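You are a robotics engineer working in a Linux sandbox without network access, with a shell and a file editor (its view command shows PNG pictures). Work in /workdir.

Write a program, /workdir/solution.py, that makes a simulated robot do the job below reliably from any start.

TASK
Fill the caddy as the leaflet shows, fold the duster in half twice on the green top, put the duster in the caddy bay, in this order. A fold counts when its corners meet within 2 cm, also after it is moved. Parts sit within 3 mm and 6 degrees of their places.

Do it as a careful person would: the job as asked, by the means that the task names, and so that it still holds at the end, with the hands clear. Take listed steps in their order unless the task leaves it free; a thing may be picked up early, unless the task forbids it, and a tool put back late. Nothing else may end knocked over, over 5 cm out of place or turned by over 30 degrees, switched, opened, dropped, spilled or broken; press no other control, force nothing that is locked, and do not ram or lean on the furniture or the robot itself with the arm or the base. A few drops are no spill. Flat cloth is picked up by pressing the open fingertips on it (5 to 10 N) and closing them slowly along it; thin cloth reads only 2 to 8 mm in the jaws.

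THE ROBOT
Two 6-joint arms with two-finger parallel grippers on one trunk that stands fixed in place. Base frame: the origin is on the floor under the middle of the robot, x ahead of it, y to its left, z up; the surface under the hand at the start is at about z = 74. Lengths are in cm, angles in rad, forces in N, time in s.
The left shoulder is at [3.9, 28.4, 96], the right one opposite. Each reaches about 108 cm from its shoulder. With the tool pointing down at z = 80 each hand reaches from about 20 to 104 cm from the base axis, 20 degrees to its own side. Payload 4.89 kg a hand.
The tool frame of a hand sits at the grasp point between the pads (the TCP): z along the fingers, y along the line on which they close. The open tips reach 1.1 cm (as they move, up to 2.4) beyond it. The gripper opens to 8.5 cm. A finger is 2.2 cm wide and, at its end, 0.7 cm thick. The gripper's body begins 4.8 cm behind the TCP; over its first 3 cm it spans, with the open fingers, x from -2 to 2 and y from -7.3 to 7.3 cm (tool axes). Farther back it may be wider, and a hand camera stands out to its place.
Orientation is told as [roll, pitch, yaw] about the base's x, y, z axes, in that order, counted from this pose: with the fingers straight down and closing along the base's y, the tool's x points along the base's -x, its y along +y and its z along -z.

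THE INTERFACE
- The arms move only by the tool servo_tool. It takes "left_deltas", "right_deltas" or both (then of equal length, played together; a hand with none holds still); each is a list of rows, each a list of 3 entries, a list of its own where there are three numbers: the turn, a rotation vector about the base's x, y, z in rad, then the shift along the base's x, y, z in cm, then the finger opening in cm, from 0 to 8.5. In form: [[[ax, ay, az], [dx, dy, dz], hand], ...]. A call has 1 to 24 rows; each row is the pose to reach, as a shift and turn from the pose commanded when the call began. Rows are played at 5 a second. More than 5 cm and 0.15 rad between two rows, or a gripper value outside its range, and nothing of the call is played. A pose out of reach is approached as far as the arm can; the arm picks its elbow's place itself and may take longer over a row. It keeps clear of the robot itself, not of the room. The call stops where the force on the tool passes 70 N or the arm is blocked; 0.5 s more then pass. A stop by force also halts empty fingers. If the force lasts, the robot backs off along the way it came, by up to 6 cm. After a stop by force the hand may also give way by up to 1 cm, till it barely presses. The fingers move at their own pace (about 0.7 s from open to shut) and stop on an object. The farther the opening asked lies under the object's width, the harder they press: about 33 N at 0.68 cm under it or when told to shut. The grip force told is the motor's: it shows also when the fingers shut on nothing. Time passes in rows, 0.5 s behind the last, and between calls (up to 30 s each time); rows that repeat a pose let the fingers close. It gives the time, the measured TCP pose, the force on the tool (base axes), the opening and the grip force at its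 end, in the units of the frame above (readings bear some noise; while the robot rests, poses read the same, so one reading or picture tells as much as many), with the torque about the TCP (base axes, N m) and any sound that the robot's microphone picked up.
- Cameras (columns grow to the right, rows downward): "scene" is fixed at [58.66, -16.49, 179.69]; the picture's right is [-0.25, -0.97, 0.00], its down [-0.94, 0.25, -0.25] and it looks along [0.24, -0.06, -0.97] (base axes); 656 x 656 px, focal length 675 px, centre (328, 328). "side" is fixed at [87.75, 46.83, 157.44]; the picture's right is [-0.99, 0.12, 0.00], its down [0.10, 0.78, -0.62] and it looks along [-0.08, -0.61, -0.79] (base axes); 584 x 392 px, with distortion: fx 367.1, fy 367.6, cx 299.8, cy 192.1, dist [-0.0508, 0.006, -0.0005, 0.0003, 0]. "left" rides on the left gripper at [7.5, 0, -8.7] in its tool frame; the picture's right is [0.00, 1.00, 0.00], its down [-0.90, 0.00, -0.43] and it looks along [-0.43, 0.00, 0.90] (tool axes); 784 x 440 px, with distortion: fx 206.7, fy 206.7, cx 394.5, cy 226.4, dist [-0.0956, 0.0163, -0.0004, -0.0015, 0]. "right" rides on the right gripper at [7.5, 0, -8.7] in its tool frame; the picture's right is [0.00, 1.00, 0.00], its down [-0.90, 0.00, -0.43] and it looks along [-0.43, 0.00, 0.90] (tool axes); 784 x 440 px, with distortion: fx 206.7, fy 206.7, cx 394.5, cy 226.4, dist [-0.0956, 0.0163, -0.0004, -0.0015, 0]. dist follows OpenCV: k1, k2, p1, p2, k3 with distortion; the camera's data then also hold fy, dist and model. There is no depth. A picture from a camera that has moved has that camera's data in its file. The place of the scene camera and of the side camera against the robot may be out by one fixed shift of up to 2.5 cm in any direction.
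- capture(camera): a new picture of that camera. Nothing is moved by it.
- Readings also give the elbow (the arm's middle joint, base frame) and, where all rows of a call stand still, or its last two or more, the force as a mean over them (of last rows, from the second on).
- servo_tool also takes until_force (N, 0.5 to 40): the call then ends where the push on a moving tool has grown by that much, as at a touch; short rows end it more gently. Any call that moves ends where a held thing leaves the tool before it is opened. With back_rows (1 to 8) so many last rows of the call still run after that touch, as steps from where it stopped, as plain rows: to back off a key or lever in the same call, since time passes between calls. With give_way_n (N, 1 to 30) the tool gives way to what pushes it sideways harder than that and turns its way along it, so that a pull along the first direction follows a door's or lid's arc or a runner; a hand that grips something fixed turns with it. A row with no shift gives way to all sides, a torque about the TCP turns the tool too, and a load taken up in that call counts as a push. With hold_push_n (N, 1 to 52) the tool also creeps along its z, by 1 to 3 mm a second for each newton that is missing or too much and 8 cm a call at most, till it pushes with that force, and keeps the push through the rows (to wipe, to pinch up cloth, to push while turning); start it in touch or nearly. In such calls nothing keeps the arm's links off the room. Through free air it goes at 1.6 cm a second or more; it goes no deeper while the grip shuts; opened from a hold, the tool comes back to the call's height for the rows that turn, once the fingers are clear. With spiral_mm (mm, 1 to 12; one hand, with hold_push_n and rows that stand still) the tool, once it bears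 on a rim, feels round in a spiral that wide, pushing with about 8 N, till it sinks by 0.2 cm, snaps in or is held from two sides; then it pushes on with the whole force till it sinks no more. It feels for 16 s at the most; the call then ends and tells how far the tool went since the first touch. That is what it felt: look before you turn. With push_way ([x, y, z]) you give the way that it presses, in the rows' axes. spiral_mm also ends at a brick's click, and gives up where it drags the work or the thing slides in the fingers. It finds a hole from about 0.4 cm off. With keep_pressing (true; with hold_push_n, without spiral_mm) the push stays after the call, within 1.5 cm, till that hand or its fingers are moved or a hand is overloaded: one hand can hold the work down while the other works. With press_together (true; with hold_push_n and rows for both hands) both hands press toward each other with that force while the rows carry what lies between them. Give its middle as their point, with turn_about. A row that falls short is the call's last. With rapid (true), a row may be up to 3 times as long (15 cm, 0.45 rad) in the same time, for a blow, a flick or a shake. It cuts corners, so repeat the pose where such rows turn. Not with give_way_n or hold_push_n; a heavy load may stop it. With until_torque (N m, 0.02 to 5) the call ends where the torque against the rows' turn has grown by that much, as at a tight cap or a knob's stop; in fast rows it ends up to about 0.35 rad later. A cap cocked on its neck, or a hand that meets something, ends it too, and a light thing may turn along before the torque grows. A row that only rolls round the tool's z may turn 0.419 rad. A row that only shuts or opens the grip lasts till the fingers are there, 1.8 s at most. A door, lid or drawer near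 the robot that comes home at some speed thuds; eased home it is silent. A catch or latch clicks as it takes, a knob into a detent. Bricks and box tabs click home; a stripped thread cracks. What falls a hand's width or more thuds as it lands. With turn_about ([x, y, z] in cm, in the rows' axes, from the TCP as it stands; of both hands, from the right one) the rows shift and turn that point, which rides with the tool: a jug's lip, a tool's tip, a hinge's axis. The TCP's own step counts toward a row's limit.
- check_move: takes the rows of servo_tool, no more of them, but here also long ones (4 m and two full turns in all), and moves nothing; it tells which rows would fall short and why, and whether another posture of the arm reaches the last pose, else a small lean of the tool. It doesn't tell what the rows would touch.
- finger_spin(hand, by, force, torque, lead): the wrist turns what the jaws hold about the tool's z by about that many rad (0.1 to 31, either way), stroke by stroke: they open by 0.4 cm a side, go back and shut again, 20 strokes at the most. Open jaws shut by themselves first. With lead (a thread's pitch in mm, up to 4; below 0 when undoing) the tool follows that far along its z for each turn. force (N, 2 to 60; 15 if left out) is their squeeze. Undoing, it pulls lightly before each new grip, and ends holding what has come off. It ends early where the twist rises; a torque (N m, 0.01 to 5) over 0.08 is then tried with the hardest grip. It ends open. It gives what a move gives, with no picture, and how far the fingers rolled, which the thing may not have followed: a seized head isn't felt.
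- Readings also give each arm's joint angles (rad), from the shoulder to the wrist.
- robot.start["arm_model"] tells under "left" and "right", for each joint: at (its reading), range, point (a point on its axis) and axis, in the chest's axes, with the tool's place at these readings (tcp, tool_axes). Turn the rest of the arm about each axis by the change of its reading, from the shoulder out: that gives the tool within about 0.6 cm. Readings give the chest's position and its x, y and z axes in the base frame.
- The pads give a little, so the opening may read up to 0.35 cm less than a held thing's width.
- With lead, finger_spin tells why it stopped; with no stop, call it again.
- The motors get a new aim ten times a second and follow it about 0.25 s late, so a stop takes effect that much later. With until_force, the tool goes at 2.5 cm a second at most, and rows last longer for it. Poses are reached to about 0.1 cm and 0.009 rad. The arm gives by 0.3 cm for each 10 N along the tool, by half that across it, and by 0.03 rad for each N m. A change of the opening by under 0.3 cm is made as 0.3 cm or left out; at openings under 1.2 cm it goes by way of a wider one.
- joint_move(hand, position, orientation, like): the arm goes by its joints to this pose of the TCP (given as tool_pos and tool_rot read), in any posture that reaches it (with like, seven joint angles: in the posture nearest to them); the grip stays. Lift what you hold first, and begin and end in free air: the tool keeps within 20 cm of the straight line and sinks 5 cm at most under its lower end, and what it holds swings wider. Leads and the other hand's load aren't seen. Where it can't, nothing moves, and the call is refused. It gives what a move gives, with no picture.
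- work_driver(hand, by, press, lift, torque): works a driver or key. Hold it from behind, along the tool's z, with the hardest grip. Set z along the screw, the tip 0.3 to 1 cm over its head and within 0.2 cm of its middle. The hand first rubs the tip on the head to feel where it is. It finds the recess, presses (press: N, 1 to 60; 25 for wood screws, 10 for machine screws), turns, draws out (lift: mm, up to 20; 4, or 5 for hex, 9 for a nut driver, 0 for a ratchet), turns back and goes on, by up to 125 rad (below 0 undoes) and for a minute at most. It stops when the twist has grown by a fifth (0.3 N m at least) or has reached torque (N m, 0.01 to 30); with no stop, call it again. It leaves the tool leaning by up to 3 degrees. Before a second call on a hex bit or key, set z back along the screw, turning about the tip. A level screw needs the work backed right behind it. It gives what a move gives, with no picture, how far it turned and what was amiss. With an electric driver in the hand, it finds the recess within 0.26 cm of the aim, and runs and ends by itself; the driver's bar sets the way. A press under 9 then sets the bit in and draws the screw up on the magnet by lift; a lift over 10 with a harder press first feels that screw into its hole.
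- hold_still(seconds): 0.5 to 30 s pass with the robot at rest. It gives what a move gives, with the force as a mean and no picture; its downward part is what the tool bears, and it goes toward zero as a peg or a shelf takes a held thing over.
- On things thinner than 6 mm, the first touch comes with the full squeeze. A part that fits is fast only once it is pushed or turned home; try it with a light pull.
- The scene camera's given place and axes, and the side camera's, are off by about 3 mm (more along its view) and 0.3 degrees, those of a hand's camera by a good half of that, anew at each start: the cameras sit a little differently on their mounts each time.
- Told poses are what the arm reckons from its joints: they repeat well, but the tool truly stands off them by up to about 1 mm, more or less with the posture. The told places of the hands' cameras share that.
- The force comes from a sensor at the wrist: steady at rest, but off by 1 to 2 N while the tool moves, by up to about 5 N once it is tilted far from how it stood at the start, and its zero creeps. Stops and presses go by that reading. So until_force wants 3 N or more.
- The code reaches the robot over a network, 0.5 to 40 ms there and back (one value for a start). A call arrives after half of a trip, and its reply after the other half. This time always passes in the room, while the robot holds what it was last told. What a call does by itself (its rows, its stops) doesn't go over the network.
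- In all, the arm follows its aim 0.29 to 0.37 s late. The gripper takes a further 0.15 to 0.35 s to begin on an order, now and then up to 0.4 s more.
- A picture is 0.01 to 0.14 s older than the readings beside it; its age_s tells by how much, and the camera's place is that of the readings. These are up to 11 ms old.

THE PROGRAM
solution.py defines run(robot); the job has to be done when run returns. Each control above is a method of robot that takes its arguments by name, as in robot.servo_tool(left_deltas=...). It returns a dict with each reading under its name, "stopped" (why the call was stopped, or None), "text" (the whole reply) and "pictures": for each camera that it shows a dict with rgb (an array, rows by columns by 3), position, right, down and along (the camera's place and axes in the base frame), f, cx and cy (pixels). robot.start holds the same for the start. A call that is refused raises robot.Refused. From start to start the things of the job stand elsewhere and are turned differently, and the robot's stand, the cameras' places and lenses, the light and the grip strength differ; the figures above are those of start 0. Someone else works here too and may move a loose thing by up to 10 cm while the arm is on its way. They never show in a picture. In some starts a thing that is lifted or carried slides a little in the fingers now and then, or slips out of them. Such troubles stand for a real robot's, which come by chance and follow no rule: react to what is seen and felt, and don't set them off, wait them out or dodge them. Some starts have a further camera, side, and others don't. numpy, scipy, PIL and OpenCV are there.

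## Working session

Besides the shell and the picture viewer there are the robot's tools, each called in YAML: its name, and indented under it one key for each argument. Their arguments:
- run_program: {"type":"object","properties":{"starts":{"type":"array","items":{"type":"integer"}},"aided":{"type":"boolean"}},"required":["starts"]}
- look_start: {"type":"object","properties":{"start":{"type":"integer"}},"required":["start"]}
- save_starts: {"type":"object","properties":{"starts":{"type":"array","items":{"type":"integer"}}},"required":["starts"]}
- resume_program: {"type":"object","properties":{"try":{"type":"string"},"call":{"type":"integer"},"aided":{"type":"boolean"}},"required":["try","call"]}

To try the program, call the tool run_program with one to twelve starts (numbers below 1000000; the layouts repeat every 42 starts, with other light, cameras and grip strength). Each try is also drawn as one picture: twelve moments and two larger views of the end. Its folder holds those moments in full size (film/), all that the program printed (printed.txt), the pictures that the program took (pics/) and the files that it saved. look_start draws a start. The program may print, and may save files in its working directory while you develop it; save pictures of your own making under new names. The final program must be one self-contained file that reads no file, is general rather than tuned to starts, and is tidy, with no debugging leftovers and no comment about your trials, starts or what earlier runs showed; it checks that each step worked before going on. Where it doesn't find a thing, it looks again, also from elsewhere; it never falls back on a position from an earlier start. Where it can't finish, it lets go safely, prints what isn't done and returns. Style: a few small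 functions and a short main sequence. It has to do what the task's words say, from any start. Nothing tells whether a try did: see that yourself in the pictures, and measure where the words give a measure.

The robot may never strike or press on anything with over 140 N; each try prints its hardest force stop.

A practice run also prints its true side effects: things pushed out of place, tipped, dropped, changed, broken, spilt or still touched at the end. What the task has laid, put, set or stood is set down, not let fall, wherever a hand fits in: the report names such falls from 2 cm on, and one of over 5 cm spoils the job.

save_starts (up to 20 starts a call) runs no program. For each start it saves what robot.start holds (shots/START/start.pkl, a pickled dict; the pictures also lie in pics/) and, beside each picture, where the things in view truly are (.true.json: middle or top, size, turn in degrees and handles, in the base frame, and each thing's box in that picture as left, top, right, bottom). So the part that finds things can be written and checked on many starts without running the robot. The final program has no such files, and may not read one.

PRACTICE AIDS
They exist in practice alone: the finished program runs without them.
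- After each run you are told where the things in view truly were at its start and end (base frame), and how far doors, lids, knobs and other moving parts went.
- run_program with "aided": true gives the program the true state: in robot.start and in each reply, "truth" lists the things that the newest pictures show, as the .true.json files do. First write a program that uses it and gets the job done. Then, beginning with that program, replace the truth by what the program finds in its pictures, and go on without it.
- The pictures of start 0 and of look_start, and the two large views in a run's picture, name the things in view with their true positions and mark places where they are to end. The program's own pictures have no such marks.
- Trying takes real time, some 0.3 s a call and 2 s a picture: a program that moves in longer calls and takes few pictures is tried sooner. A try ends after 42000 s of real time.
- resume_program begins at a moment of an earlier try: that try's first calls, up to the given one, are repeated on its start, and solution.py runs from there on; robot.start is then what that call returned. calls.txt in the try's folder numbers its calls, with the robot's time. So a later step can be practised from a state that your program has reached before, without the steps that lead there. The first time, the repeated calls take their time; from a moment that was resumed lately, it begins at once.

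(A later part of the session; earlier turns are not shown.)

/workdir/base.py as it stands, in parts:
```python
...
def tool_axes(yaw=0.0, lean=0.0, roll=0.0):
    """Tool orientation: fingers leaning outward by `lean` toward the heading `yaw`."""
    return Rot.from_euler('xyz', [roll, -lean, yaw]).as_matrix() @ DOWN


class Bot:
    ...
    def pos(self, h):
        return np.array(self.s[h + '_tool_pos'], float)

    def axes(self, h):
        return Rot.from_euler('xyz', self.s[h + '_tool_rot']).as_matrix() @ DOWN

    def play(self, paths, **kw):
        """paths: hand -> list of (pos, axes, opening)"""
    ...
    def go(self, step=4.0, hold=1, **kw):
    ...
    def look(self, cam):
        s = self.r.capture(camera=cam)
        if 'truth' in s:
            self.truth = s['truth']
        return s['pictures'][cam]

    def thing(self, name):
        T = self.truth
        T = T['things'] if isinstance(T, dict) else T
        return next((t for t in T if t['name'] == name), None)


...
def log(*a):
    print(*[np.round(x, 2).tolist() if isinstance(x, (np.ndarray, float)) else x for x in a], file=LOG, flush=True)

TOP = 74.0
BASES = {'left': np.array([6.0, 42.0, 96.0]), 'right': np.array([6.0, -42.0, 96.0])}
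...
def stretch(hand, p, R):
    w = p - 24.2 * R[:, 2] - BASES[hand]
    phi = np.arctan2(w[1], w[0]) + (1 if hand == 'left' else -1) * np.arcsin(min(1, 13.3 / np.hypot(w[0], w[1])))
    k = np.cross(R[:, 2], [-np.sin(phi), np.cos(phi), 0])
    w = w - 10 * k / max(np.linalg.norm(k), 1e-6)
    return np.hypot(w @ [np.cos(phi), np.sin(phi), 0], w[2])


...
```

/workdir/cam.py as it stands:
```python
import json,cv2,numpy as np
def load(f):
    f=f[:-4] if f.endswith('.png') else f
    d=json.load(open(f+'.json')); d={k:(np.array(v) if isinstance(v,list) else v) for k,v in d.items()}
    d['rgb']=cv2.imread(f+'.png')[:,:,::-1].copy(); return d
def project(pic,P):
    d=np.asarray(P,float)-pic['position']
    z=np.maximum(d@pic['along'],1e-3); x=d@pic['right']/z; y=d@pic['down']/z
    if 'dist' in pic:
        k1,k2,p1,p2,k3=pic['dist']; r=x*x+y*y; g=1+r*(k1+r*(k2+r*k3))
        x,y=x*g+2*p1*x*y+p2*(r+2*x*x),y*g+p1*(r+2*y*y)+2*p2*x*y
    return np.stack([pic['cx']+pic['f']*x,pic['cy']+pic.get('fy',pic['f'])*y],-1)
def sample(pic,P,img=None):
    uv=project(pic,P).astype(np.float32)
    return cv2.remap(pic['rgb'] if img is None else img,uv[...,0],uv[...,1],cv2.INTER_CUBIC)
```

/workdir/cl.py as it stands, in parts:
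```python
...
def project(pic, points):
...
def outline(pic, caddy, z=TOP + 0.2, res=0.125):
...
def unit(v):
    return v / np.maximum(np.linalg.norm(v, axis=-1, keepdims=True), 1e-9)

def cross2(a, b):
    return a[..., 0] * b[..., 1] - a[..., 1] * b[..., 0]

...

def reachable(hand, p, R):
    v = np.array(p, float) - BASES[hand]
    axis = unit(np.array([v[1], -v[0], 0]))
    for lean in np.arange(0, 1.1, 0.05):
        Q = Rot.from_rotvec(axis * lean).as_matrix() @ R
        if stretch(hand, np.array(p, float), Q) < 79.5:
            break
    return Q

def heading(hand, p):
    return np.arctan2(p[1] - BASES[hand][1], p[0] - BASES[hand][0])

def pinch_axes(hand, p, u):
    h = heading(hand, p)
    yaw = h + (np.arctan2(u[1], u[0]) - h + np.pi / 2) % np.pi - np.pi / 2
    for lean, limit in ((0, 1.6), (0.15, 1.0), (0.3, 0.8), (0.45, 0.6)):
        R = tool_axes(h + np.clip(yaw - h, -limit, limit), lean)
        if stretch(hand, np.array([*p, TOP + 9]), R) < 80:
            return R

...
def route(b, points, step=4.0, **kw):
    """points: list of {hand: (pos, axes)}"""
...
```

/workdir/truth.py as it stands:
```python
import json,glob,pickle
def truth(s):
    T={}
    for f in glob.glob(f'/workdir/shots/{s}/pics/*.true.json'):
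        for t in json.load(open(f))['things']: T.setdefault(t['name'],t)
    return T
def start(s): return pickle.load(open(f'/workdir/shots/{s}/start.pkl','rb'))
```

View /workdir/v/m.png

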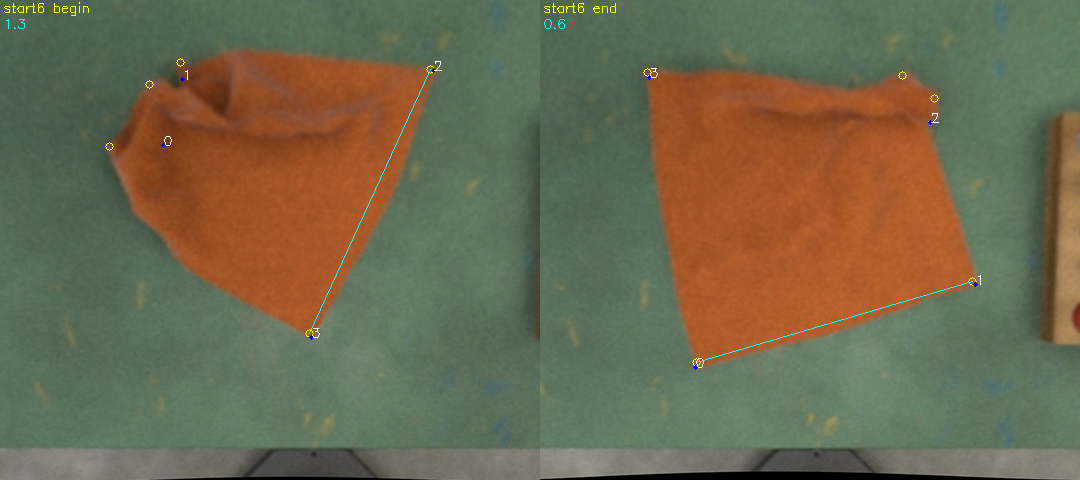

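```bash
cd /workdir; cat > exp.py <<'E'

def crop(pic, p, size=12, px=260):
    """view of the pinhole-corrected surroundings of p"""
    z = unit(np.array(p) - pic['position']); x = unit(np.cross(z, [0, 0, 1.0])); y = np.cross(z, x)
    u, v = np.meshgrid(np.linspace(-size / 2, size / 2, px), np.linspace(-size / 2, size / 2, px))
    uv = project(pic, p + u[..., None] * x + v[..., None] * y).astype(np.float32)
    return cv2.remap(pic['rgb'], uv[..., 0], uv[..., 1], cv2.INTER_CUBIC)[:, :, ::-1].copy()

def run(robot):
    b = Bot(robot)
    rows = []
    V = [(0, 'along', 3.0, 3.6), (1, 'along', 3.0, 3.6), (0, 'perp', 2.8, 2.8), (1, 'perp', 2.8, 2.8), (0, 'edge', 2.8, 3.6), (1, 'edge', 2.8, 3.6), (0, 'along', 2.2, 4.4), (1, 'along', 2.2, 4.4)]
    b.look('left')
    for k, how, inset, gap in V:
        own = np.array(b.thing('duster')['own_corners'])[:, :2]
        h, o, sg = ('left', 'right', 1) if k == 0 else ('right', 'left', -1)
        e1, e2 = unit(own[1 - k] - own[k]), unit(own[3 - k] - own[k]); u = unit(e1 + e2)
        p = own[k] + inset * u if how != 'edge' else own[k] + inset * e2 + 1.6 * e1
        fin = {'perp': u, 'along': np.array([-u[1], u[0]]), 'edge': e1}[how]
        R = pinch_axes(h, p, fin)
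        b.grip[o] = 8.5
        route(b, [{x: (b.pos(x) * [1, 1, 0] + [0, 0, 92], b.axes(x)) for x in (h, o)}])
        route(b, [{h: ([*p, 90], R), o: ([p[0] + 2, p[1] - sg * 20, 86], tool_axes(0, 0, sg * 0.7))}], step=4.5)
        tip = np.array([*p, TOP + 2.35])
        b.go(**{h: (tip + [0, 0, 0.9], R, gap)}, hold=0, step=3)
        b.go(**{h: (tip - [0, 0, 0.8],)}, step=0.45, hold=0, until_force=4)
        q, Q = b.pos(h), b.axes(h)
        s = b.play({h: [(q, Q, w) for w in [*np.linspace(gap, 0, 6), 0]]}, hold_push_n=7, push_way=[0, 0, -1])
        o1 = s[h + '_opening']
        ims = [crop(b.look(o), tip - [0, 0, 2])]
        up = tip + [*(u * 2), 9]
        s = b.go(**{h: (up,)}, step=3, hold=2)
        ims += [crop(b.look(o), up - [0, 0, 3]), crop(b.look(h), up - [0, 0, 2.5])]
        log(k, how, inset, gap, 'open', o1, s[h + '_opening'], 'corner-tip', np.array(b.thing('duster')['own_corners'])[k] - up + [0, 0, 2.35], 'u', u)
        b.go(**{h: (tip + [*(-u * 1.5), 3],)}, step=3, hold=0)
        b.go(**{h: (tip + [*(-u * 1.5), 0.4],)}, step=3, hold=0)
        b.go(**{h: (None, None, gap)}, hold=2)
        b.go(**{h: (tip + [0, 0, 10],)}, hold=1)
        ims += [crop(b.look(o), tip - [0, 0, 2])]
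        log('    after', np.array(b.thing('duster')['own_corners'])[k] - [*own[k], TOP])
        cv2.putText(ims[0], f'{k} {how} {inset} {gap}', (3, 15), 0, .5, (0, 255, 255))
        rows.append(np.vstack(ims))
    cv2.imwrite('study.png', np.hstack(rows))
E
cat base.py fill.py cl.py exp.py > solution.py; tail -1 runs/010_start6/calls.txt
```

```text
151 273.9 s capture
```

resume_program:
  try: "010_start6"
  call: 151
  aided: true

```text
start 6: the program ran to its end; ended at 438 s after 113 calls; force stops 0; side effects: none; picture: runs/011_start6/film.png
truly, at the start (base frame, cm): caddy middle [72.4, -32.6, 75.1], turned 178.0 degrees; cyan ink pot middle [84.9, 3.5, 76.1], turned -32.0 degrees; magenta ink pot middle [75.4, -8.6, 76.1], turned 79.0 degrees; yellow ink pot middle [61.7, 8.7, 76.1], turned -135.0 degrees; black ink pot middle [57.2, -2.5, 76.1], turned 173.0 degrees; stand magnifier middle [70.8, 2.4, 76.4], turned -96.0 degrees; dropper bottle middle [92.8, -16.3, 77.5], turned -34.0 degrees; small dabber middle [69.3, 13.7, 76.6], turned -75.0 degrees; round proof stamp middle [84.5, 11.2, 76.5], turned -95.0 degrees; marking crayon middle [88.4, -3.8, 76.3], turned -116.0 degrees; duster middle [69.0, 43.5, 75.9], its own corners [[72.8, 42.4, 74.1], [76.6, 39.2, 76.4], [66.3, 50.0, 74.1], [68.5, 53.0, 74.1]], 23% lying open; green top top [87.0, 10.0, 74.0], turned -90.0 degrees; caddy bay top [72.1, -38.7, 74.8], turned 178.0 degrees
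truly, at the end (base frame, cm): caddy middle [72.4, -32.6, 75.1], turned 178.0 degrees; cyan ink pot middle [80.5, -25.7, 76.9], turned -28.0 degrees; magenta ink pot middle [75.3, -25.5, 76.9], turned 79.0 degrees; yellow ink pot middle [70.0, -25.3, 76.9], turned -135.0 degrees; black ink pot middle [64.8, -25.1, 76.9], turned 173.0 degrees; stand magnifier middle [81.2, -19.4, 77.2], turned -96.0 degrees; dropper bottle middle [76.4, -19.3, 78.3], turned -34.0 degrees; small dabber middle [72.6, -19.1, 77.4], turned -75.0 degrees; round proof stamp middle [64.5, -18.8, 77.3], turned -95.0 degrees; marking crayon middle [68.9, -19.0, 77.1], turned -116.0 degrees; duster middle [64.0, 4.4, 74.3], its own corners [[48.5, 12.9, 70.3], [57.4, -13.1, 74.1], [72.2, -6.9, 76.6], [73.9, 21.6, 74.1]], 83% lying open; green top top [87.0, 10.0, 74.0], turned -90.0 degrees; caddy bay top [72.1, -38.7, 74.8], turned 178.0 degrees
```

```bash
cd /workdir; cat runs/011_start6/log.txt | cut -c1-200
```

```text
0 along 3.0 3.6 open 0.0 0.0 corner-tip [-4.93, 3.06, -8.9] u [0.85, -0.53]
    after [-0.7, 0.4, 0.1]
1 along 3.0 3.6 open 0.19 0.24 corner-tip [-0.38, -0.54, -1.7] u [0.5, 0.87]
    after [-0.8, -1.6, 0.1]
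0 perp 2.8 2.8 open 0.19 0.19 corner-tip [-2.55, 1.47, 1.0] u [0.84, -0.54]
    after [-2.0, 1.3, 1.0]
1 perp 2.8 2.8 open 0.17 0.17 corner-tip [-1.74, -1.73, -2.7] u [0.51, 0.86]
    after [-1.8, -1.7, 0.1]
0 edge 2.8 3.6 open 0.24 0.24 corner-tip [-0.85, 1.78, -1.0] u [0.84, -0.54]
    after [-3.4, 0.1, 0.1]
1 edge 2.8 3.6 open 0.19 0.19 corner-tip [-1.49, -1.06, -1.4] u [0.43, 0.9]
    after [0.2, -1.6, 0.1]
0 along 2.2 4.4 open 0.19 0.19 corner-tip [-0.03, 0.13, -0.4] u [0.91, -0.41]
    after [-1.5, 1.2, -2.3]
1 along 2.2 4.4 open 0.19 0.19 corner-tip [-0.14, -0.36, -0.7] u [0.39, 0.92]
    after [-1.1, -2.0, 0.1]
```

View /workdir/runs/011_start6/study.png

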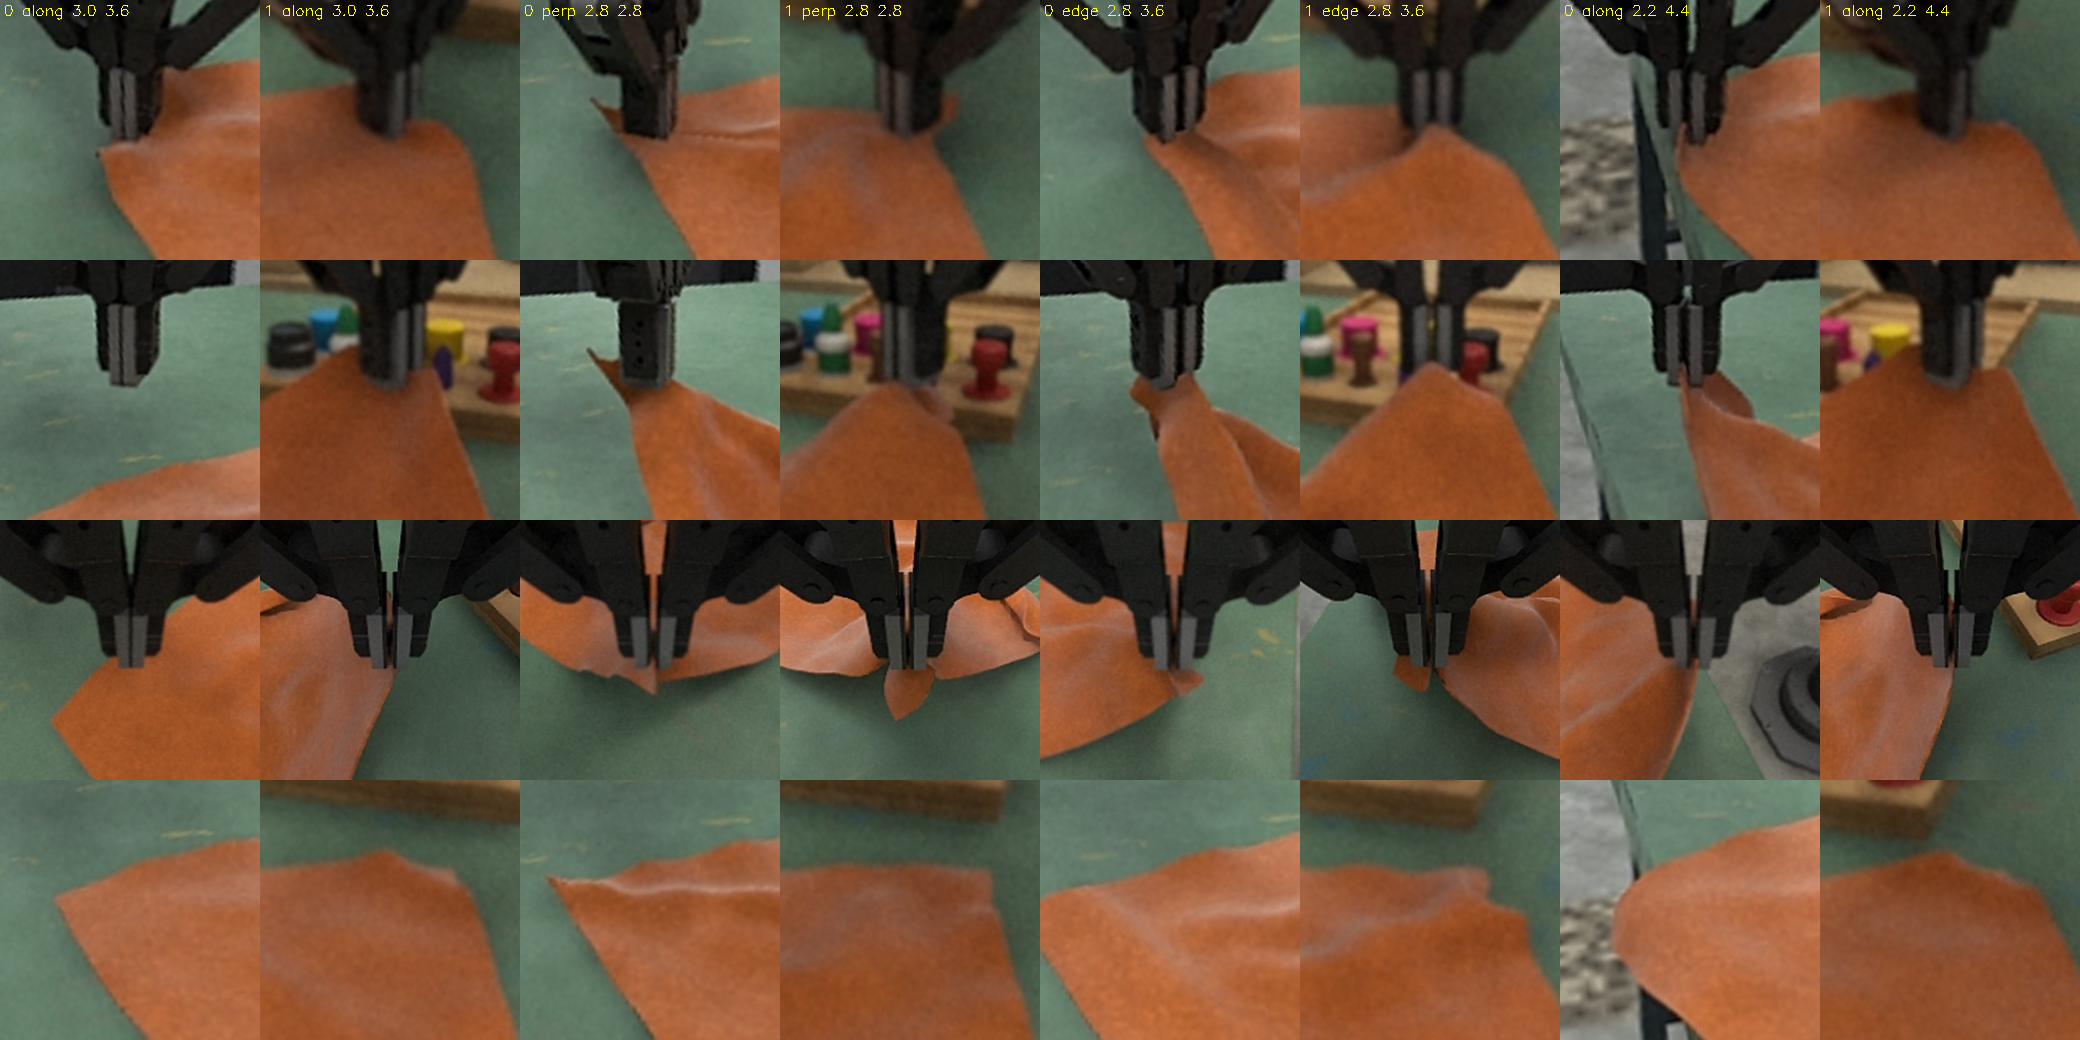

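```bash
cd /workdir; python - <<'E'
from truth import *
import numpy as np
s=start(0); m=s['arm_model']
for h in ('left','right'):
    J=m[h]
    print(h, [ (j['at'],j['range']) for j in (J['joints'] if isinstance(J,dict) and 'joints' in J else [])] or J)
for k in range(20):
    T=truth(k); c=T['caddy']; a=np.radians(c['yaw']); 
    print(k,'front',T['green top']['top'][0]-35,'ty',T['green top']['top'][1],'caddy',c['centre'][:2],c['yaw'],'left edge %.0f'%(c['centre'][1]+abs(11*np.sin(a))+abs(17*np.cos(a))),'duster',T['duster']['centre'][:2] if 'duster' in T else None)
E
```

```text
left {'at': [0.1508, 0.35081, 0.0, 1.47533, 1.82701, 1.57097, 0.15115], 'range': [[-2.96706, 2.96706], [-1.65806, 1.95477], [0.0, 0.0], [0.03491, 2.86234], [-1.15192, 4.76475], [-2.96706, 2.96706], [-3.05433, 3.05433]], 'point': [[6.0, 42.0, 0.0], [3.93, 28.36, 0.0], [3.93, 28.36, 0.0], [20.34, 39.11, 39.91], [57.83, 33.41, 30.01], [55.93, 20.86, 30.01], [65.82, 19.36, 20.02]], 'axis': [[0.0, 0.0, -1.0], [0.1503, 0.9886, 0.0], [0.0, 0.0, 0.0], [0.1503, 0.9886, 0.0], [-0.1503, -0.9886, 0.0], [0.9886, -0.1503, 0.0008], [-0.0008, 0.0, 1.0]], 'slides': [False, False, False, False, False, False, False], 'tcp': [65.83, 19.36, 5.81], 'tool_axes': [[-1.0, -0.0003, -0.0008], [-0.0003, 1.0, 0.0], [0.0008, 0.0, -1.0]]}
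right {'at': [-0.2515, 0.13334, 0.0, 1.67272, 1.80537, 1.57132, -0.25203], 'range': [[-2.96706, 2.96706], [-1.65806, 1.95477], [0.0, 0.0], [0.03491, 2.86234], [-1.15192, 4.76475], [-2.96706, 2.96706], [-3.05433, 3.05433]], 'point': [[6.0, -42.0, 0.0], [9.43, -28.63, 0.0], [9.43, -28.63, 0.0], [11.65, -42.73, 42.12], [48.57, -52.21, 32.98], [51.73, -39.91, 32.98], [61.41, -42.41, 22.97]], 'axis': [[0.0, 0.0, 1.0], [0.2488, 0.9685, 0.0], [0.0, 0.0, 0.0], [0.2488, 0.9685, 0.0], [-0.2488, -0.9685, 0.0], [-0.9685, 0.2488, 0.0009], [-0.0009, -0.0003, -1.0]], 'slides': [False, False, False, False, False, False, False], 'tcp': [61.39, -42.41, 8.77], 'tool_axes': [[-1.0, -0.0005, 0.0009], [-0.0005, 1.0, -0.0003], [-0.0009, -0.0003, -1.0]]}
0 front 57.0 ty -15.0 caddy [77.9, -45.5] -86.0 left edge -33 duster [71.7, 15.1]
1 front 57.0 ty -15.0 caddy [77.3, -58.5] -105.0 left edge -43 duster [79.6, 20.6]
2 front 57.0 ty -10.0 caddy [83.9, -47.4] -86.0 left edge -35 duster [71.6, 15.8]
3 front 52.0 ty -10.0 caddy [69.7, -47.9] -19.0 left edge -28 duster [74.3, 26.0]
4 front 52.0 ty -5.0 caddy [73.3, -44.6] -158.0 left edge -25 duster [67.3, 23.1]
5 front 57.0 ty -10.0 caddy [80.2, -51.3] -156.0 left edge -31 duster [78.7, 17.2]
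6 front 52.0 ty 10.0 caddy [72.4, -32.6] 178.0 left edge -15 duster [69.0, 43.5]
7 front 52.0 ty 0.0 caddy [75.3, -33.7] -104.0 left edge -19 duster [74.1, 34.1]
8 front 57.0 ty -10.0 caddy [82.4, -54.6] -85.0 left edge -42 duster [79.0, 24.3]
9 front 62.0 ty 0.0 caddy [81.2, -39.1] -171.0 left edge -21 duster [86.6, 32.4]
10 front 52.0 ty -20.0 caddy [72.3, -55.8] -167.0 left edge -37 duster [73.7, 6.3]
11 front 57.0 ty -10.0 caddy [72.6, -39.7] -165.0 left edge -20 duster [70.4, 25.1]
12 front 57.0 ty -15.0 caddy [82.5, -47.4] -74.0 left edge -32 duster [77.7, 20.2]
13 front 52.0 ty -20.0 caddy [75.3, -51.7] -71.0 left edge -36 duster [66.9, 17.3]
14 front 57.0 ty -20.0 caddy [73.9, -58.4] 172.0 left edge -40 duster [71.3, 14.4]
15 front 52.0 ty -10.0 caddy [71.2, -52.5] -179.0 left edge -35 duster [75.7, 19.8]
16 front 52.0 ty 0.0 caddy [71.7, -33.1] -100.0 left edge -19 duster [68.1, 34.7]
17 front 57.0 ty -10.0 caddy [78.4, -48.5] 107.0 left edge -33 duster [79.3, 26.6]
18 front 62.0 ty -5.0 caddy [91.0, -37.5] -175.0 left edge -20 duster [85.6, 31.9]
19 front 52.0 ty -20.0 caddy [73.8, -51.4] -93.0 left edge -40 duster [74.4, 12.6]
```

```bash
cd /workdir; python - <<'E'
s=open('cl.py').read()
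a=s.index("def reachable"); b=s.index("def heading")
head=s[:a]
open('cl0.py','w').write(s)
new='''
SIGN = {'left': 1, 'right': -1}
REACH = 2.35      # fingertips beyond the TCP

def angle_of(v):
    return np.arctan2(v[1], v[0])

def wrap(a):
    return (a + np.pi) % (2 * np.pi) - np.pi

def heading(hand, p):
    v = np.array(p[:2]) - BASES[hand][:2]
    return angle_of(v) + SIGN[hand] * np.arcsin(13.3 / np.linalg.norm(v))

def tip_pose(hand, tip, R):
    """TCP pose that puts the fingertips at tip, leaning outward as far as the reach needs."""
    tip = np.array(tip, float); h = heading(hand, tip)
    for lean in np.arange(0, 1.2, 0.02):
        Q = Rot.from_rotvec(np.array([np.sin(h), -np.cos(h), 0]) * lean).as_matrix() @ R
        p = tip - REACH * Q[:, 2]
        if stretch(hand, p, Q) < 79.8:
            break
    return p, Q

def tip_of(b, h):
    return b.pos(h) + REACH * b.axes(h)[:, 2]

def yaw_of(R):
    return np.arctan2(-R[0, 1], R[1, 1])

def route(b, points, step=4.0, **kw):
    """points: list of {hand: (fingertip, yaw[, lean])}; yaws count on without wrapping"""
    paths = {h: [] for h in points[0]}
    last = {}
    for h in paths:
        a = heading(h, b.pos(h))
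        last[h] = (b.pos(h), b.axes(h), a + wrap(yaw_of(b.axes(h)) - a))
    for q in points:
        q = {h: (*tip_pose(h, v[0], tool_axes(*v[1:])), v[1]) for h, v in q.items()}
        turn = {h: Rot.from_matrix(Rot.from_euler('z', last[h][2] - q[h][2]).as_matrix() @ q[h][1] @ last[h][1].T).as_rotvec() for h in q}
        n = int(np.ceil(max(max(np.linalg.norm(q[h][0] - last[h][0]) / step, np.hypot(np.linalg.norm(turn[h]), q[h][2] - last[h][2]) / 0.135, 0.9) for h in q)))
        for h in q:
            (p0, R0, a0), (p1, _, a1) = last[h], q[h]
            paths[h] += [(p0 + (p1 - p0) * k, (Rot.from_euler('z', (a1 - a0) * k) * Rot.from_rotvec(turn[h] * k)).as_matrix() @ R0, b.grip[h]) for k in np.arange(1, n + 1) / n]
        last = q
    return b.play(paths, **kw)

def truth_log(b, tag):
    d = b.thing('duster')
    if d: log(tag, 't', b.s['t'], np.array(d['own_corners']), 'open', d['lies_open'])
    return d and np.array(d['own_corners'])

def pinch_pose(hand, p, u, turn=0.0):
    """Yaw and lean for closing along u at p, leaving room to turn by `turn` afterwards."""
    h = heading(hand, p)
    first = h + wrap(angle_of(u) + np.pi / 2 - h)
    best = None
    for yaw in (first, h + wrap(first + np.pi - h)):
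        for lean in np.arange(0, 0.6, 0.03) * np.sign(np.cos(yaw - h)):
            R = tool_axes(yaw, lean)
            if stretch(hand, np.array([*p, TOP]) - REACH * R[:, 2], R) < 79.8:
                cost = max(abs(yaw - h), abs(yaw + turn - h)) - 0.3 * SIGN[hand] * -np.sin(yaw)
                if best is None or cost < best[0]:
                    best = (cost, yaw, lean)
                break
    return best and best[1:]

def pinch(b, spots, gap=4.4, push=7, slide=1.0):
    """spots: hand -> (outer finger's place, inward direction, yaw, lean)"""
    at = lambda z: {h: ([*(p + u * gap / 2), TOP + z + 1.1 * abs(np.sin(lean))], yaw, lean) for h, (p, u, yaw, lean) in spots.items()}
    b.grip.update({h: gap for h in spots})
    route(b, [at(9), at(1.2)], step=4.5)
    route(b, [at(0.1), at(0.1)], step=0.6)
    k = np.r_[np.linspace(0, 1, 7), 1]
    s = b.play({h: [(b.pos(h) + np.r_[spots[h][1], 0] * slide * x * gap / 2, b.axes(h), gap * (1 - x)) for x in k] for h in spots}, hold_push_n=push, push_way=[0, 0, -1])
    for h in spots:
        log('   pinch', h, tip_of(b, h), s[h + '_opening'], s[h + '_wrist_force'], s['t'])
    return [h for h in spots if s[h + '_opening'] < 0.08]

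def view(b, W, tag):
    b.grip['left'] = b.grip['right'] = 8.5
    route(b, [{'left': ([W['x'] + 24, W['y'] + 3, 106], 0), 'right': ([W['x'] + 5, W['y'] - 38, 98], 0)}] * 2, step=4.8)
    pic = b.look('left'); own = truth_log(b, tag)
    c = outline(pic, W['caddy'])
    W.setdefault('views', []).append(dict(pic=pic, own=own, c=c, tag=tag))
    import pickle; pickle.dump(W, open('views.pkl', 'wb'))
    return c

def let_go(b, last, away):
    """Open and draw the fingers up and away."""
    b.go(**{h: (None, None, 4.0) for h in last}, hold=1)
    route(b, [{h: (np.array(v[0]) + [*(1.0 * away[h]), 8], *v[1:]) for h, v in last.items()}], step=2.5)

def rot2(v, a):
    return np.array([v[0] * np.cos(a) - v[1] * np.sin(a), v[0] * np.sin(a) + v[1] * np.cos(a)])

def relay(b, W, corners):
    """corners: hand -> (tip, u). Lift by both and lay down, moving away from the robot."""
    v = corners['left'][0] - corners['right'][0]
    a0 = angle_of(v) - np.pi / 2
    goal = {h: np.array([1, -SIGN[h]]) for h in corners}
    turn = {h: wrap(angle_of(goal[h]) - angle_of(rot2(u, -a0))) for h, (p, u) in corners.items()}
    # the inner finger ends on the far outer side if the cloth lay beyond the hands, else on the near inner side
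    flip = rot2(corners['left'][1] + corners['right'][1], -a0)[0] > 0
    turn = {h: SIGN[h] * np.pi / 2 * flip - a0 for h in corners}
    spots = {h: (p, u, *pinch_pose(h, p + 3 * u, u, turn[h])) for h, (p, u) in corners.items()}
    route(b, [{h: ([*(p + 2 * u), TOP + 16], yaw) for h, (p, u, yaw, _) in spots.items()}], step=4.8)
    missed = pinch(b, spots)
    if not missed:
        P = {h: tip_of(b, h)[:2] for h in spots}
        d = np.linalg.norm(P['left'] - P['right']); m = (P['left'] + P['right']) / 2
        def at(m, z, k, t):
            e = rot2([0, d / 2], a0 * (1 - k))
            return {h: ([*(m + SIGN[h] * e), TOP + z], spots[h][2] - a0 * k + (turn[h] + a0) * t) for h in spots}
        x, y = W['x'], W['y']
        top = np.array([x + 8, y])
        route(b, [at(m, 8, 0, 0)] + [at(m + (top - m) * k, 8 + 24 * min(1, 1.5 * k), k, k / 2) for k in (0.33, 0.66, 1)], step=4.5)
        last = at(np.array([x + 30, y]), 1.0, 1, 1)
        route(b, [at(np.array([x + 1, y]), 32, 1, .5), at(np.array([x + 1, y]), 28, 1, .5), at(np.array([x + 23, y]), 6, 1, 1), last], step=3)
        log('   laid', tip_of(b, 'left'), tip_of(b, 'right'), b.s['left_opening'], b.s['right_opening'])
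    else:
        last = {h: (tip_of(b, h), spots[h][2]) for h in spots}
    let_go(b, last, {h: unit(np.array([1.0, SIGN[h]])) for h in spots})

def fold(b, held, goal, drop=4.4):
    """held: hand -> (tip, u); goal: hand -> (tip, u) of the corners they are to meet"""
    turn = {h: wrap(angle_of(-goal[h][1]) - angle_of(held[h][1])) for h in held}
    spots = {h: (p, u, *pinch_pose(h, p + 3 * u, u, turn[h])) for h, (p, u) in held.items()}
    route(b, [{h: ([*(p + 2 * u), TOP + 16], yaw) for h, (p, u, yaw, _) in spots.items()}], step=4.8)
    missed = pinch(b, spots)
    A = {h: tip_of(b, h)[:2] for h in held}; B = {h: goal[h][0] + drop * goal[h][1] for h in held}
    path = [{h: ([*(A[h] + (B[h] - A[h]) * (1 - np.cos(t)) / 2), TOP + 0.3 + 9.5 * np.sin(t) + 0.9 * t / np.pi], spots[h][2] + turn[h] * t / np.pi) for h in held} for t in np.linspace(0, np.pi, 13)[1:]]
    route(b, path + path[-1:], step=3)
    log('   folded', [tip_of(b, h).round(1).tolist() for h in held], b.s['left_opening'], b.s['right_opening'])
    b.look('left'); b.look('right'); truth_log(b, '   held')
    let_go(b, path[-1], {h: -goal[h][1] for h in held})

def true_corner(own, k):
    own = own[:, :2]
    return own[k], unit(unit(own[(k + 1) % 4] - own[k]) + unit(own[k - 1] - own[k]))
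'''
open('cl.py','w').write(head+new)
E
cat > exp.py <<'E'

def run(robot):
    b = Bot(robot)
    W = dict(x=52.0, y=8.8, caddy=dict(centre=[72.4, -32.6], yaw=178))
    view(b, W, 'begin'); own = W['views'][-1]['own']
    relay(b, W, {'left': true_corner(own, 0), 'right': true_corner(own, 1)})
    view(b, W, 'flat'); own = W['views'][-1]['own']
    fold(b, {'left': true_corner(own, 0), 'right': true_corner(own, 1)}, {'left': true_corner(own, 3), 'right': true_corner(own, 2)})
    view(b, W, 'fold1')
E
cat base.py fill.py cl.py exp.py > solution.py
```

```text
(no output)
```

resume_program:
  try: "010_start6"
  call: 151
  aided: true

```text
start 6: the program ran to its end; ended at 321 s after 23 calls; force stops 0; side effects: none; picture: runs/012_start6/film.png
truly, at the start (base frame, cm): caddy middle [72.4, -32.6, 75.1], turned 178.0 degrees; cyan ink pot middle [84.9, 3.5, 76.1], turned -32.0 degrees; magenta ink pot middle [75.4, -8.6, 76.1], turned 79.0 degrees; yellow ink pot middle [61.7, 8.7, 76.1], turned -135.0 degrees; black ink pot middle [57.2, -2.5, 76.1], turned 173.0 degrees; stand magnifier middle [70.8, 2.4, 76.4], turned -96.0 degrees; dropper bottle middle [92.8, -16.3, 77.5], turned -34.0 degrees; small dabber middle [69.3, 13.7, 76.6], turned -75.0 degrees; round proof stamp middle [84.5, 11.2, 76.5], turned -95.0 degrees; marking crayon middle [88.4, -3.8, 76.3], turned -116.0 degrees; duster middle [69.0, 43.5, 75.9], its own corners [[72.8, 42.4, 74.1], [76.6, 39.2, 76.4], [66.3, 50.0, 74.1], [68.5, 53.0, 74.1]], 23% lying open; green top top [87.0, 10.0, 74.0], turned -90.0 degrees; caddy bay top [72.1, -38.7, 74.8], turned 178.0 degrees
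truly, at the end (base frame, cm): caddy middle [72.4, -32.6, 75.1], turned 178.0 degrees; cyan ink pot middle [80.5, -25.7, 76.9], turned -28.0 degrees; magenta ink pot middle [75.3, -25.5, 76.9], turned 79.0 degrees; yellow ink pot middle [70.0, -25.3, 76.9], turned -135.0 degrees; black ink pot middle [64.8, -25.1, 76.9], turned 173.0 degrees; stand magnifier middle [81.2, -19.4, 77.2], turned -96.0 degrees; dropper bottle middle [76.4, -19.3, 78.3], turned -34.0 degrees; small dabber middle [72.6, -19.1, 77.4], turned -75.0 degrees; round proof stamp middle [64.5, -18.8, 77.3], turned -95.0 degrees; marking crayon middle [68.9, -19.0, 77.1], turned -116.0 degrees; duster middle [62.8, 7.9, 74.4], its own corners [[66.0, 21.3, 74.8], [62.7, -0.4, 76.1], [56.8, -6.9, 74.7], [59.1, 21.0, 74.1]], 45% lying open; green top top [87.0, 10.0, 74.0], turned -90.0 degrees; caddy bay top [72.1, -38.7, 74.8], turned 178.0 degrees; leaflet middle [111.1, 3.1, 87.3], turned -89.0 degrees
```

```bash
cd /workdir; cat runs/012_start6/log.txt | cut -c1-250; RES=0.13 python showv.py runs/012_start6
```

```text
begin t 275.1 [[59.2, 19.1, 74.1], [67.6, -8.9, 74.1], [83.8, -4.4, 75.4], [88.2, 23.7, 75.8]] open 0.84
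   pinch left [63.02, 16.77, 74.17] 0.19 [-0.2, -0.8, 8.1] 286.5
   pinch right [69.74, -5.01, 74.18] 0.24 [-1.1, -1.2, 8.3] 286.5
   laid [81.98, 20.15, 75.0] [81.94, -2.58, 74.97] 0.24 0.24
flat t 299.8 [[84.1, 21.1, 75.8], [82.8, -4.1, 76.2], [55.8, -6.1, 74.7], [59.4, 21.4, 74.1]] open 0.97
   pinch left [81.02, 18.1, 74.18] 0.48 [0.6, 0.4, 8.9] 309.4
   pinch right [79.71, -1.06, 74.26] 0.24 [1.5, -0.7, 6.8] 309.4
   folded [[62.2, 18.1, 74.8], [58.9, -3.0, 75.0]] 0.17 0.19
   held t 312.7 [[61.3, 17.3, 74.7], [61.7, -1.7, 76.2], [56.5, -7.6, 74.8], [58.8, 21.0, 74.1]] open 0.45
fold1 t 321.5 [[66.0, 21.3, 74.8], [62.7, -0.4, 76.1], [56.8, -6.9, 74.7], [59.1, 21.0, 74.1]] open 0.45
```

View /workdir/v/m.png

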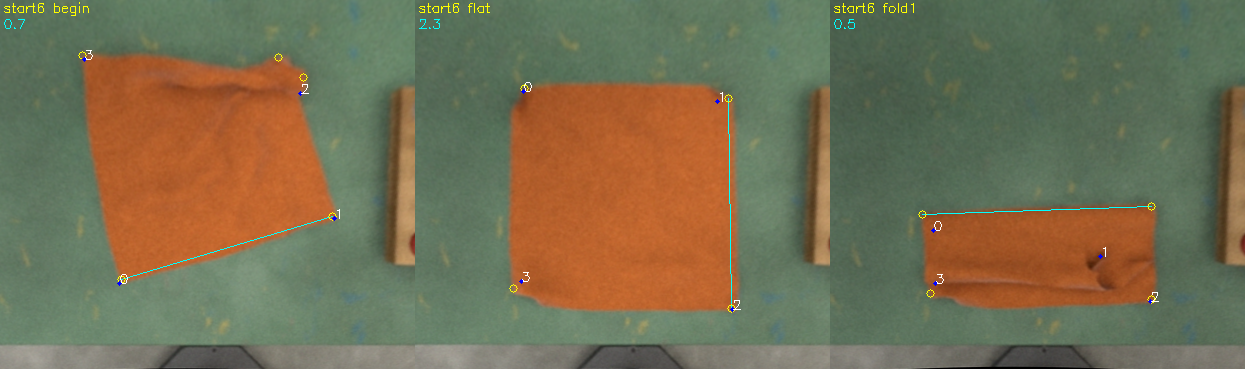

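```bash
cd /workdir; grep capture runs/012_start6/calls.txt | tail -5; cat >> cl.py <<'E'

def smooth(b, corners, start=6.5, push=4):
    """One finger pins the cloth while the other strokes outward over the corner."""
    poses = {h: pinch_pose(h, p + 3 * u, u) for h, (p, u) in corners.items()}
    at = lambda z: {h: ([*(p + u * start), TOP + z + 1.1 * abs(np.sin(poses[h][1]))], *poses[h]) for h, (p, u) in corners.items()}
    b.grip.update({h: 0.0 for h in corners})
    route(b, [at(9), at(1.6)], step=4.5)
    route(b, [at(0.3), at(0.3)], step=0.7)
    b.play({h: [(b.pos(h), b.axes(h), 0.0)] * 2 for h in corners}, hold_push_n=push, push_way=[0, 0, -1])
    k = np.r_[np.linspace(0, 1, 8)[1:], 1]
    s = b.play({h: [(b.pos(h) - np.r_[u, 0] * x * start / 2, b.axes(h), start * x) for x in k] for h, (p, u) in corners.items()}, hold_push_n=push, push_way=[0, 0, -1])
    for h in corners:
        log('   smooth', h, tip_of(b, h), s[h + '_opening'], s[h + '_wrist_force'], s['t'])
    b.go(**{h: (b.pos(h) + [0, 0, 8],) for h in corners}, hold=0)

def square(c):
    """Corners (far left, far right, near right, near left) of the four-sided figure fitted to an outline."""
    box = cv2.boxPoints(cv2.minAreaRect(c.astype(np.float32))).astype(float)
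    m = box.mean(0)
    box = box[np.argsort([-wrap(angle_of(p - m) - np.pi / 2 + np.pi) for p in box])]
    lines = []
    for p, q in zip(box, np.roll(box, -1, 0)):
        e = unit(q - p); t = (c - p) @ e / np.linalg.norm(q - p)
        pts = c[(t > 0.15) & (t < 0.85) & (abs(cross2(e, c - p)) < 4)]
        lines.append(cv2.fitLine(pts.astype(np.float32), cv2.DIST_HUBER, 0.2, 0.01, 0.01).ravel())
    return np.array([a[2:] + a[:2] * cross2(z[2:] - a[2:], z[:2]) / cross2(a[:2], z[:2]) for a, z in zip(lines, lines[-1:] + lines[:-1])], float)
E
cat > exp.py <<'E'

def run(robot):
    b = Bot(robot)
    W = dict(x=52.0, y=8.8, caddy=dict(centre=[72.4, -32.6], yaw=178))
    q = square(view(b, W, 'begin')); log(q)
    smooth(b, {'left': true_corner(q, 0), 'right': true_corner(q, 1)})
    q = square(view(b, W, 'flat')); log(q)
    held = {'left': true_corner(q, 0), 'right': true_corner(q, 1)}; goal = {'left': true_corner(q, 3), 'right': true_corner(q, 2)}
    fold(b, held, goal)
    view(b, W, 'fold1')
    smooth(b, goal)
    view(b, W, 'smooth')
E
cat base.py fill.py cl.py exp.py > solution.py; python - <<'E'
import os,pickle; os.chdir('/tmp'); exec(open('/workdir/base.py').read()+open('/workdir/cl.py').read())
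W=pickle.load(open('/workdir/runs/012_start6/views.pkl','rb')); print(square(W['views'][1]['c']))
E
```

```text
153 275.1 s capture
163 299.8 s capture
169 312.7 s capture
170 312.7 s capture
174 321.5 s capture
[[85.17056274 22.68614197]
 [85.08303833 -5.89582109]
 [55.81173325 -6.54962397]
 [56.06027985 23.06026268]]
```

resume_program:
  try: "012_start6"
  call: 163
  aided: true

```text
start 6: the program ran to its end; ended at 345 s after 27 calls; force stops 0; side effects: none; picture: runs/013_start6/film.png
truly, at the start (base frame, cm): caddy middle [72.4, -32.6, 75.1], turned 178.0 degrees; cyan ink pot middle [84.9, 3.5, 76.1], turned -32.0 degrees; magenta ink pot middle [75.4, -8.6, 76.1], turned 79.0 degrees; yellow ink pot middle [61.7, 8.7, 76.1], turned -135.0 degrees; black ink pot middle [57.2, -2.5, 76.1], turned 173.0 degrees; stand magnifier middle [70.8, 2.4, 76.4], turned -96.0 degrees; dropper bottle middle [92.8, -16.3, 77.5], turned -34.0 degrees; small dabber middle [69.3, 13.7, 76.6], turned -75.0 degrees; round proof stamp middle [84.5, 11.2, 76.5], turned -95.0 degrees; marking crayon middle [88.4, -3.8, 76.3], turned -116.0 degrees; duster middle [69.0, 43.5, 75.9], its own corners [[72.8, 42.4, 74.1], [76.6, 39.2, 76.4], [66.3, 50.0, 74.1], [68.5, 53.0, 74.1]], 23% lying open; green top top [87.0, 10.0, 74.0], turned -90.0 degrees; caddy bay top [72.1, -38.7, 74.8], turned 178.0 degrees
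truly, at the end (base frame, cm): caddy middle [72.4, -32.6, 75.1], turned 178.0 degrees; cyan ink pot middle [80.5, -25.7, 76.9], turned -28.0 degrees; magenta ink pot middle [75.3, -25.5, 76.9], turned 79.0 degrees; yellow ink pot middle [70.0, -25.3, 76.9], turned -135.0 degrees; black ink pot middle [64.8, -25.1, 76.9], turned 173.0 degrees; stand magnifier middle [81.2, -19.4, 77.2], turned -96.0 degrees; dropper bottle middle [76.4, -19.3, 78.3], turned -34.0 degrees; small dabber middle [72.6, -19.1, 77.4], turned -75.0 degrees; round proof stamp middle [64.5, -18.8, 77.3], turned -95.0 degrees; marking crayon middle [68.9, -19.0, 77.1], turned -116.0 degrees; duster middle [62.5, 10.7, 74.2], its own corners [[54.7, 24.7, 74.8], [56.9, -4.1, 74.4], [57.0, -4.7, 74.4], [57.7, 22.9, 74.1]], 52% lying open; green top top [87.0, 10.0, 74.0], turned -90.0 degrees; caddy bay top [72.1, -38.7, 74.8], turned 178.0 degrees; leaflet middle [111.1, 3.1, 87.3], turned -89.0 degrees
```

```bash
cd /workdir; cat runs/013_start6/log.txt | cut -c1-250; RES=0.13 python showv.py runs/013_start6
```

```text
begin t 300.9 [[84.1, 21.1, 75.8], [82.8, -4.1, 76.2], [55.8, -6.1, 74.7], [59.4, 21.4, 74.1]] open 0.97
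[[85.13, 22.7], [85.11, -5.86], [55.81, -6.55], [56.07, 23.06]]
   smooth left [82.84, 20.39, 73.89] 6.53 [-0.4, -0.1, -0.3] 308.6
   smooth right [82.8, -3.66, 74.05] 6.53 [-0.6, 0.5, 0.2] 308.6
flat t 312.4 [[87.3, 22.5, 75.1], [87.1, -5.8, 75.9], [58.7, -6.9, 74.7], [61.6, 20.6, 74.1]] open 1.0
[[87.66, 22.79], [87.95, -6.53], [58.74, -7.28], [58.38, 22.01]]
   pinch left [84.72, 19.59, 74.18] 0.17 [1.2, 0.4, 6.4] 322.6
   pinch right [84.85, -3.4, 74.19] 0.17 [0.8, -0.9, 6.7] 322.6
   folded [[61.4, 19.0, 74.8], [61.7, -4.2, 74.8]] 0.17 0.17
   held t 326.3 [[61.2, 18.7, 76.1], [61.8, -4.3, 76.6], [59.3, -6.6, 74.7], [61.3, 20.5, 74.1]] open 0.51
fold1 t 334.0 [[58.4, 21.0, 75.3], [59.7, -5.6, 74.5], [59.3, -6.6, 74.7], [61.1, 20.5, 74.1]] open 0.52
   smooth left [60.73, 19.75, 74.0] 6.55 [0.0, -0.2, -0.9] 341.3
   smooth right [61.02, -4.97, 74.1] 6.55 [0.3, 0.4, 0.5] 341.3
smooth t 344.8 [[54.7, 24.7, 74.8], [56.9, -4.1, 74.4], [57.0, -4.7, 74.4], [57.7, 22.9, 74.1]] open 0.52
```

View /workdir/v/m.png

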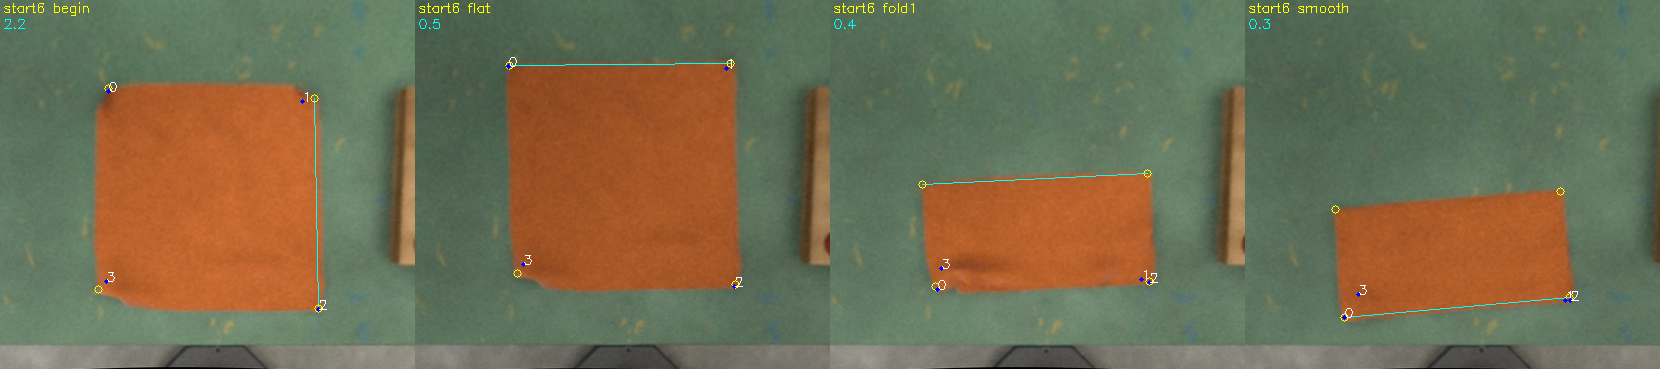

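```bash
cd /workdir; tail -1 runs/013_start6/calls.txt; cat > exp.py <<'E'

def crop(pic, p, size=22, px=230):
    z = unit(np.array(p) - pic['position']); x = unit(np.cross(z, [0, 0, 1.0])); y = np.cross(z, x)
    u, v = np.meshgrid(np.linspace(-size / 2, size / 2, px), np.linspace(-size / 2, size / 2, px))
    uv = project(pic, p + u[..., None] * x + v[..., None] * y).astype(np.float32)
    return cv2.remap(pic['rgb'], uv[..., 0], uv[..., 1], cv2.INTER_CUBIC)[:, :, ::-1].copy()
IMS = []
def snap(b, cam, p, tag=''):
    IMS.append(crop(b.look(cam), np.array(p))); cv2.imwrite('study.png', np.hstack(IMS)); truth_log(b, '   ' + tag)

def run(robot):
    b = Bot(robot)
    W = dict(x=52.0, y=8.8, caddy=dict(centre=[72.4, -32.6], yaw=178))
    q = square(view(b, W, 'begin')); log(q)
    h = 'right'; gap = 6.0
    p, g = (q[1] + q[2]) / 2, (q[0] + q[3]) / 2; u = unit(g - p)
    yaw, lean = pinch_pose(h, p + 3 * u, u)
    route(b, [{h: ([*(p + 3 * u), TOP + 16], yaw), 'left': ([p[0] + 14, g[1] + 12, 88], -2.2, 0.3)}], step=4.8)
    pinch(b, {h: (p, u, yaw, lean)}, gap=gap)
    snap(b, 'left', tip_of(b, h), 'pinched')
    A = tip_of(b, h)[:2]; B = g - u * gap
    path = [{h: ([*(A + (B - A) * (1 - np.cos(t)) / 2), TOP + 0.3 + 7.5 * np.sin(t) + 1.2 * t / np.pi], yaw)} for t in np.linspace(0, np.pi, 13)[1:]]
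    route(b, path[:6] + path[5:6], step=3); snap(b, 'left', tip_of(b, h) - [0, 0, 3], 'top')
    route(b, path[6:] + path[-1:], step=3); snap(b, 'left', tip_of(b, h), 'down')
    let_go(b, path[-1], {h: u}); snap(b, 'left', [*B, TOP], 'free')
    q = square(view(b, W, 'fold2')); log(q)
    p, g = (q[1] + q[2]) / 2, (q[0] + q[3]) / 2; u = unit(g - p)
    yaw, lean = pinch_pose(h, p + 3 * u, u)
    route(b, [{h: ([*(p + 3 * u), TOP + 16], yaw), 'left': ([p[0] + 14, g[1] + 12, 88], -2.2, 0.3)}], step=4.8)
    pinch(b, {h: (p, u, yaw, lean)}, gap=gap)
    snap(b, 'left', tip_of(b, h), 'pinched')
    A = tip_of(b, h)
    route(b, [{h: (A + [*(u * 4), 8], yaw)}] + [{h: (A + [*(u * 6), 22], yaw)}] * 3, step=3); snap(b, 'left', tip_of(b, h) - [0, 0, 6], 'up')
    last = {h: (A + [0, 0, 1], yaw)}
    route(b, [{h: (A + [*(u * 9), 10], yaw)}, {h: (A + [*(u * 1), 3], yaw)}, last, last], step=2); snap(b, 'left', tip_of(b, h), 'down')
    let_go(b, last, {h: -u})
    view(b, W, 'moved')
E
cat base.py fill.py cl.py exp.py > solution.py
```

```text
190 344.9 s capture
```

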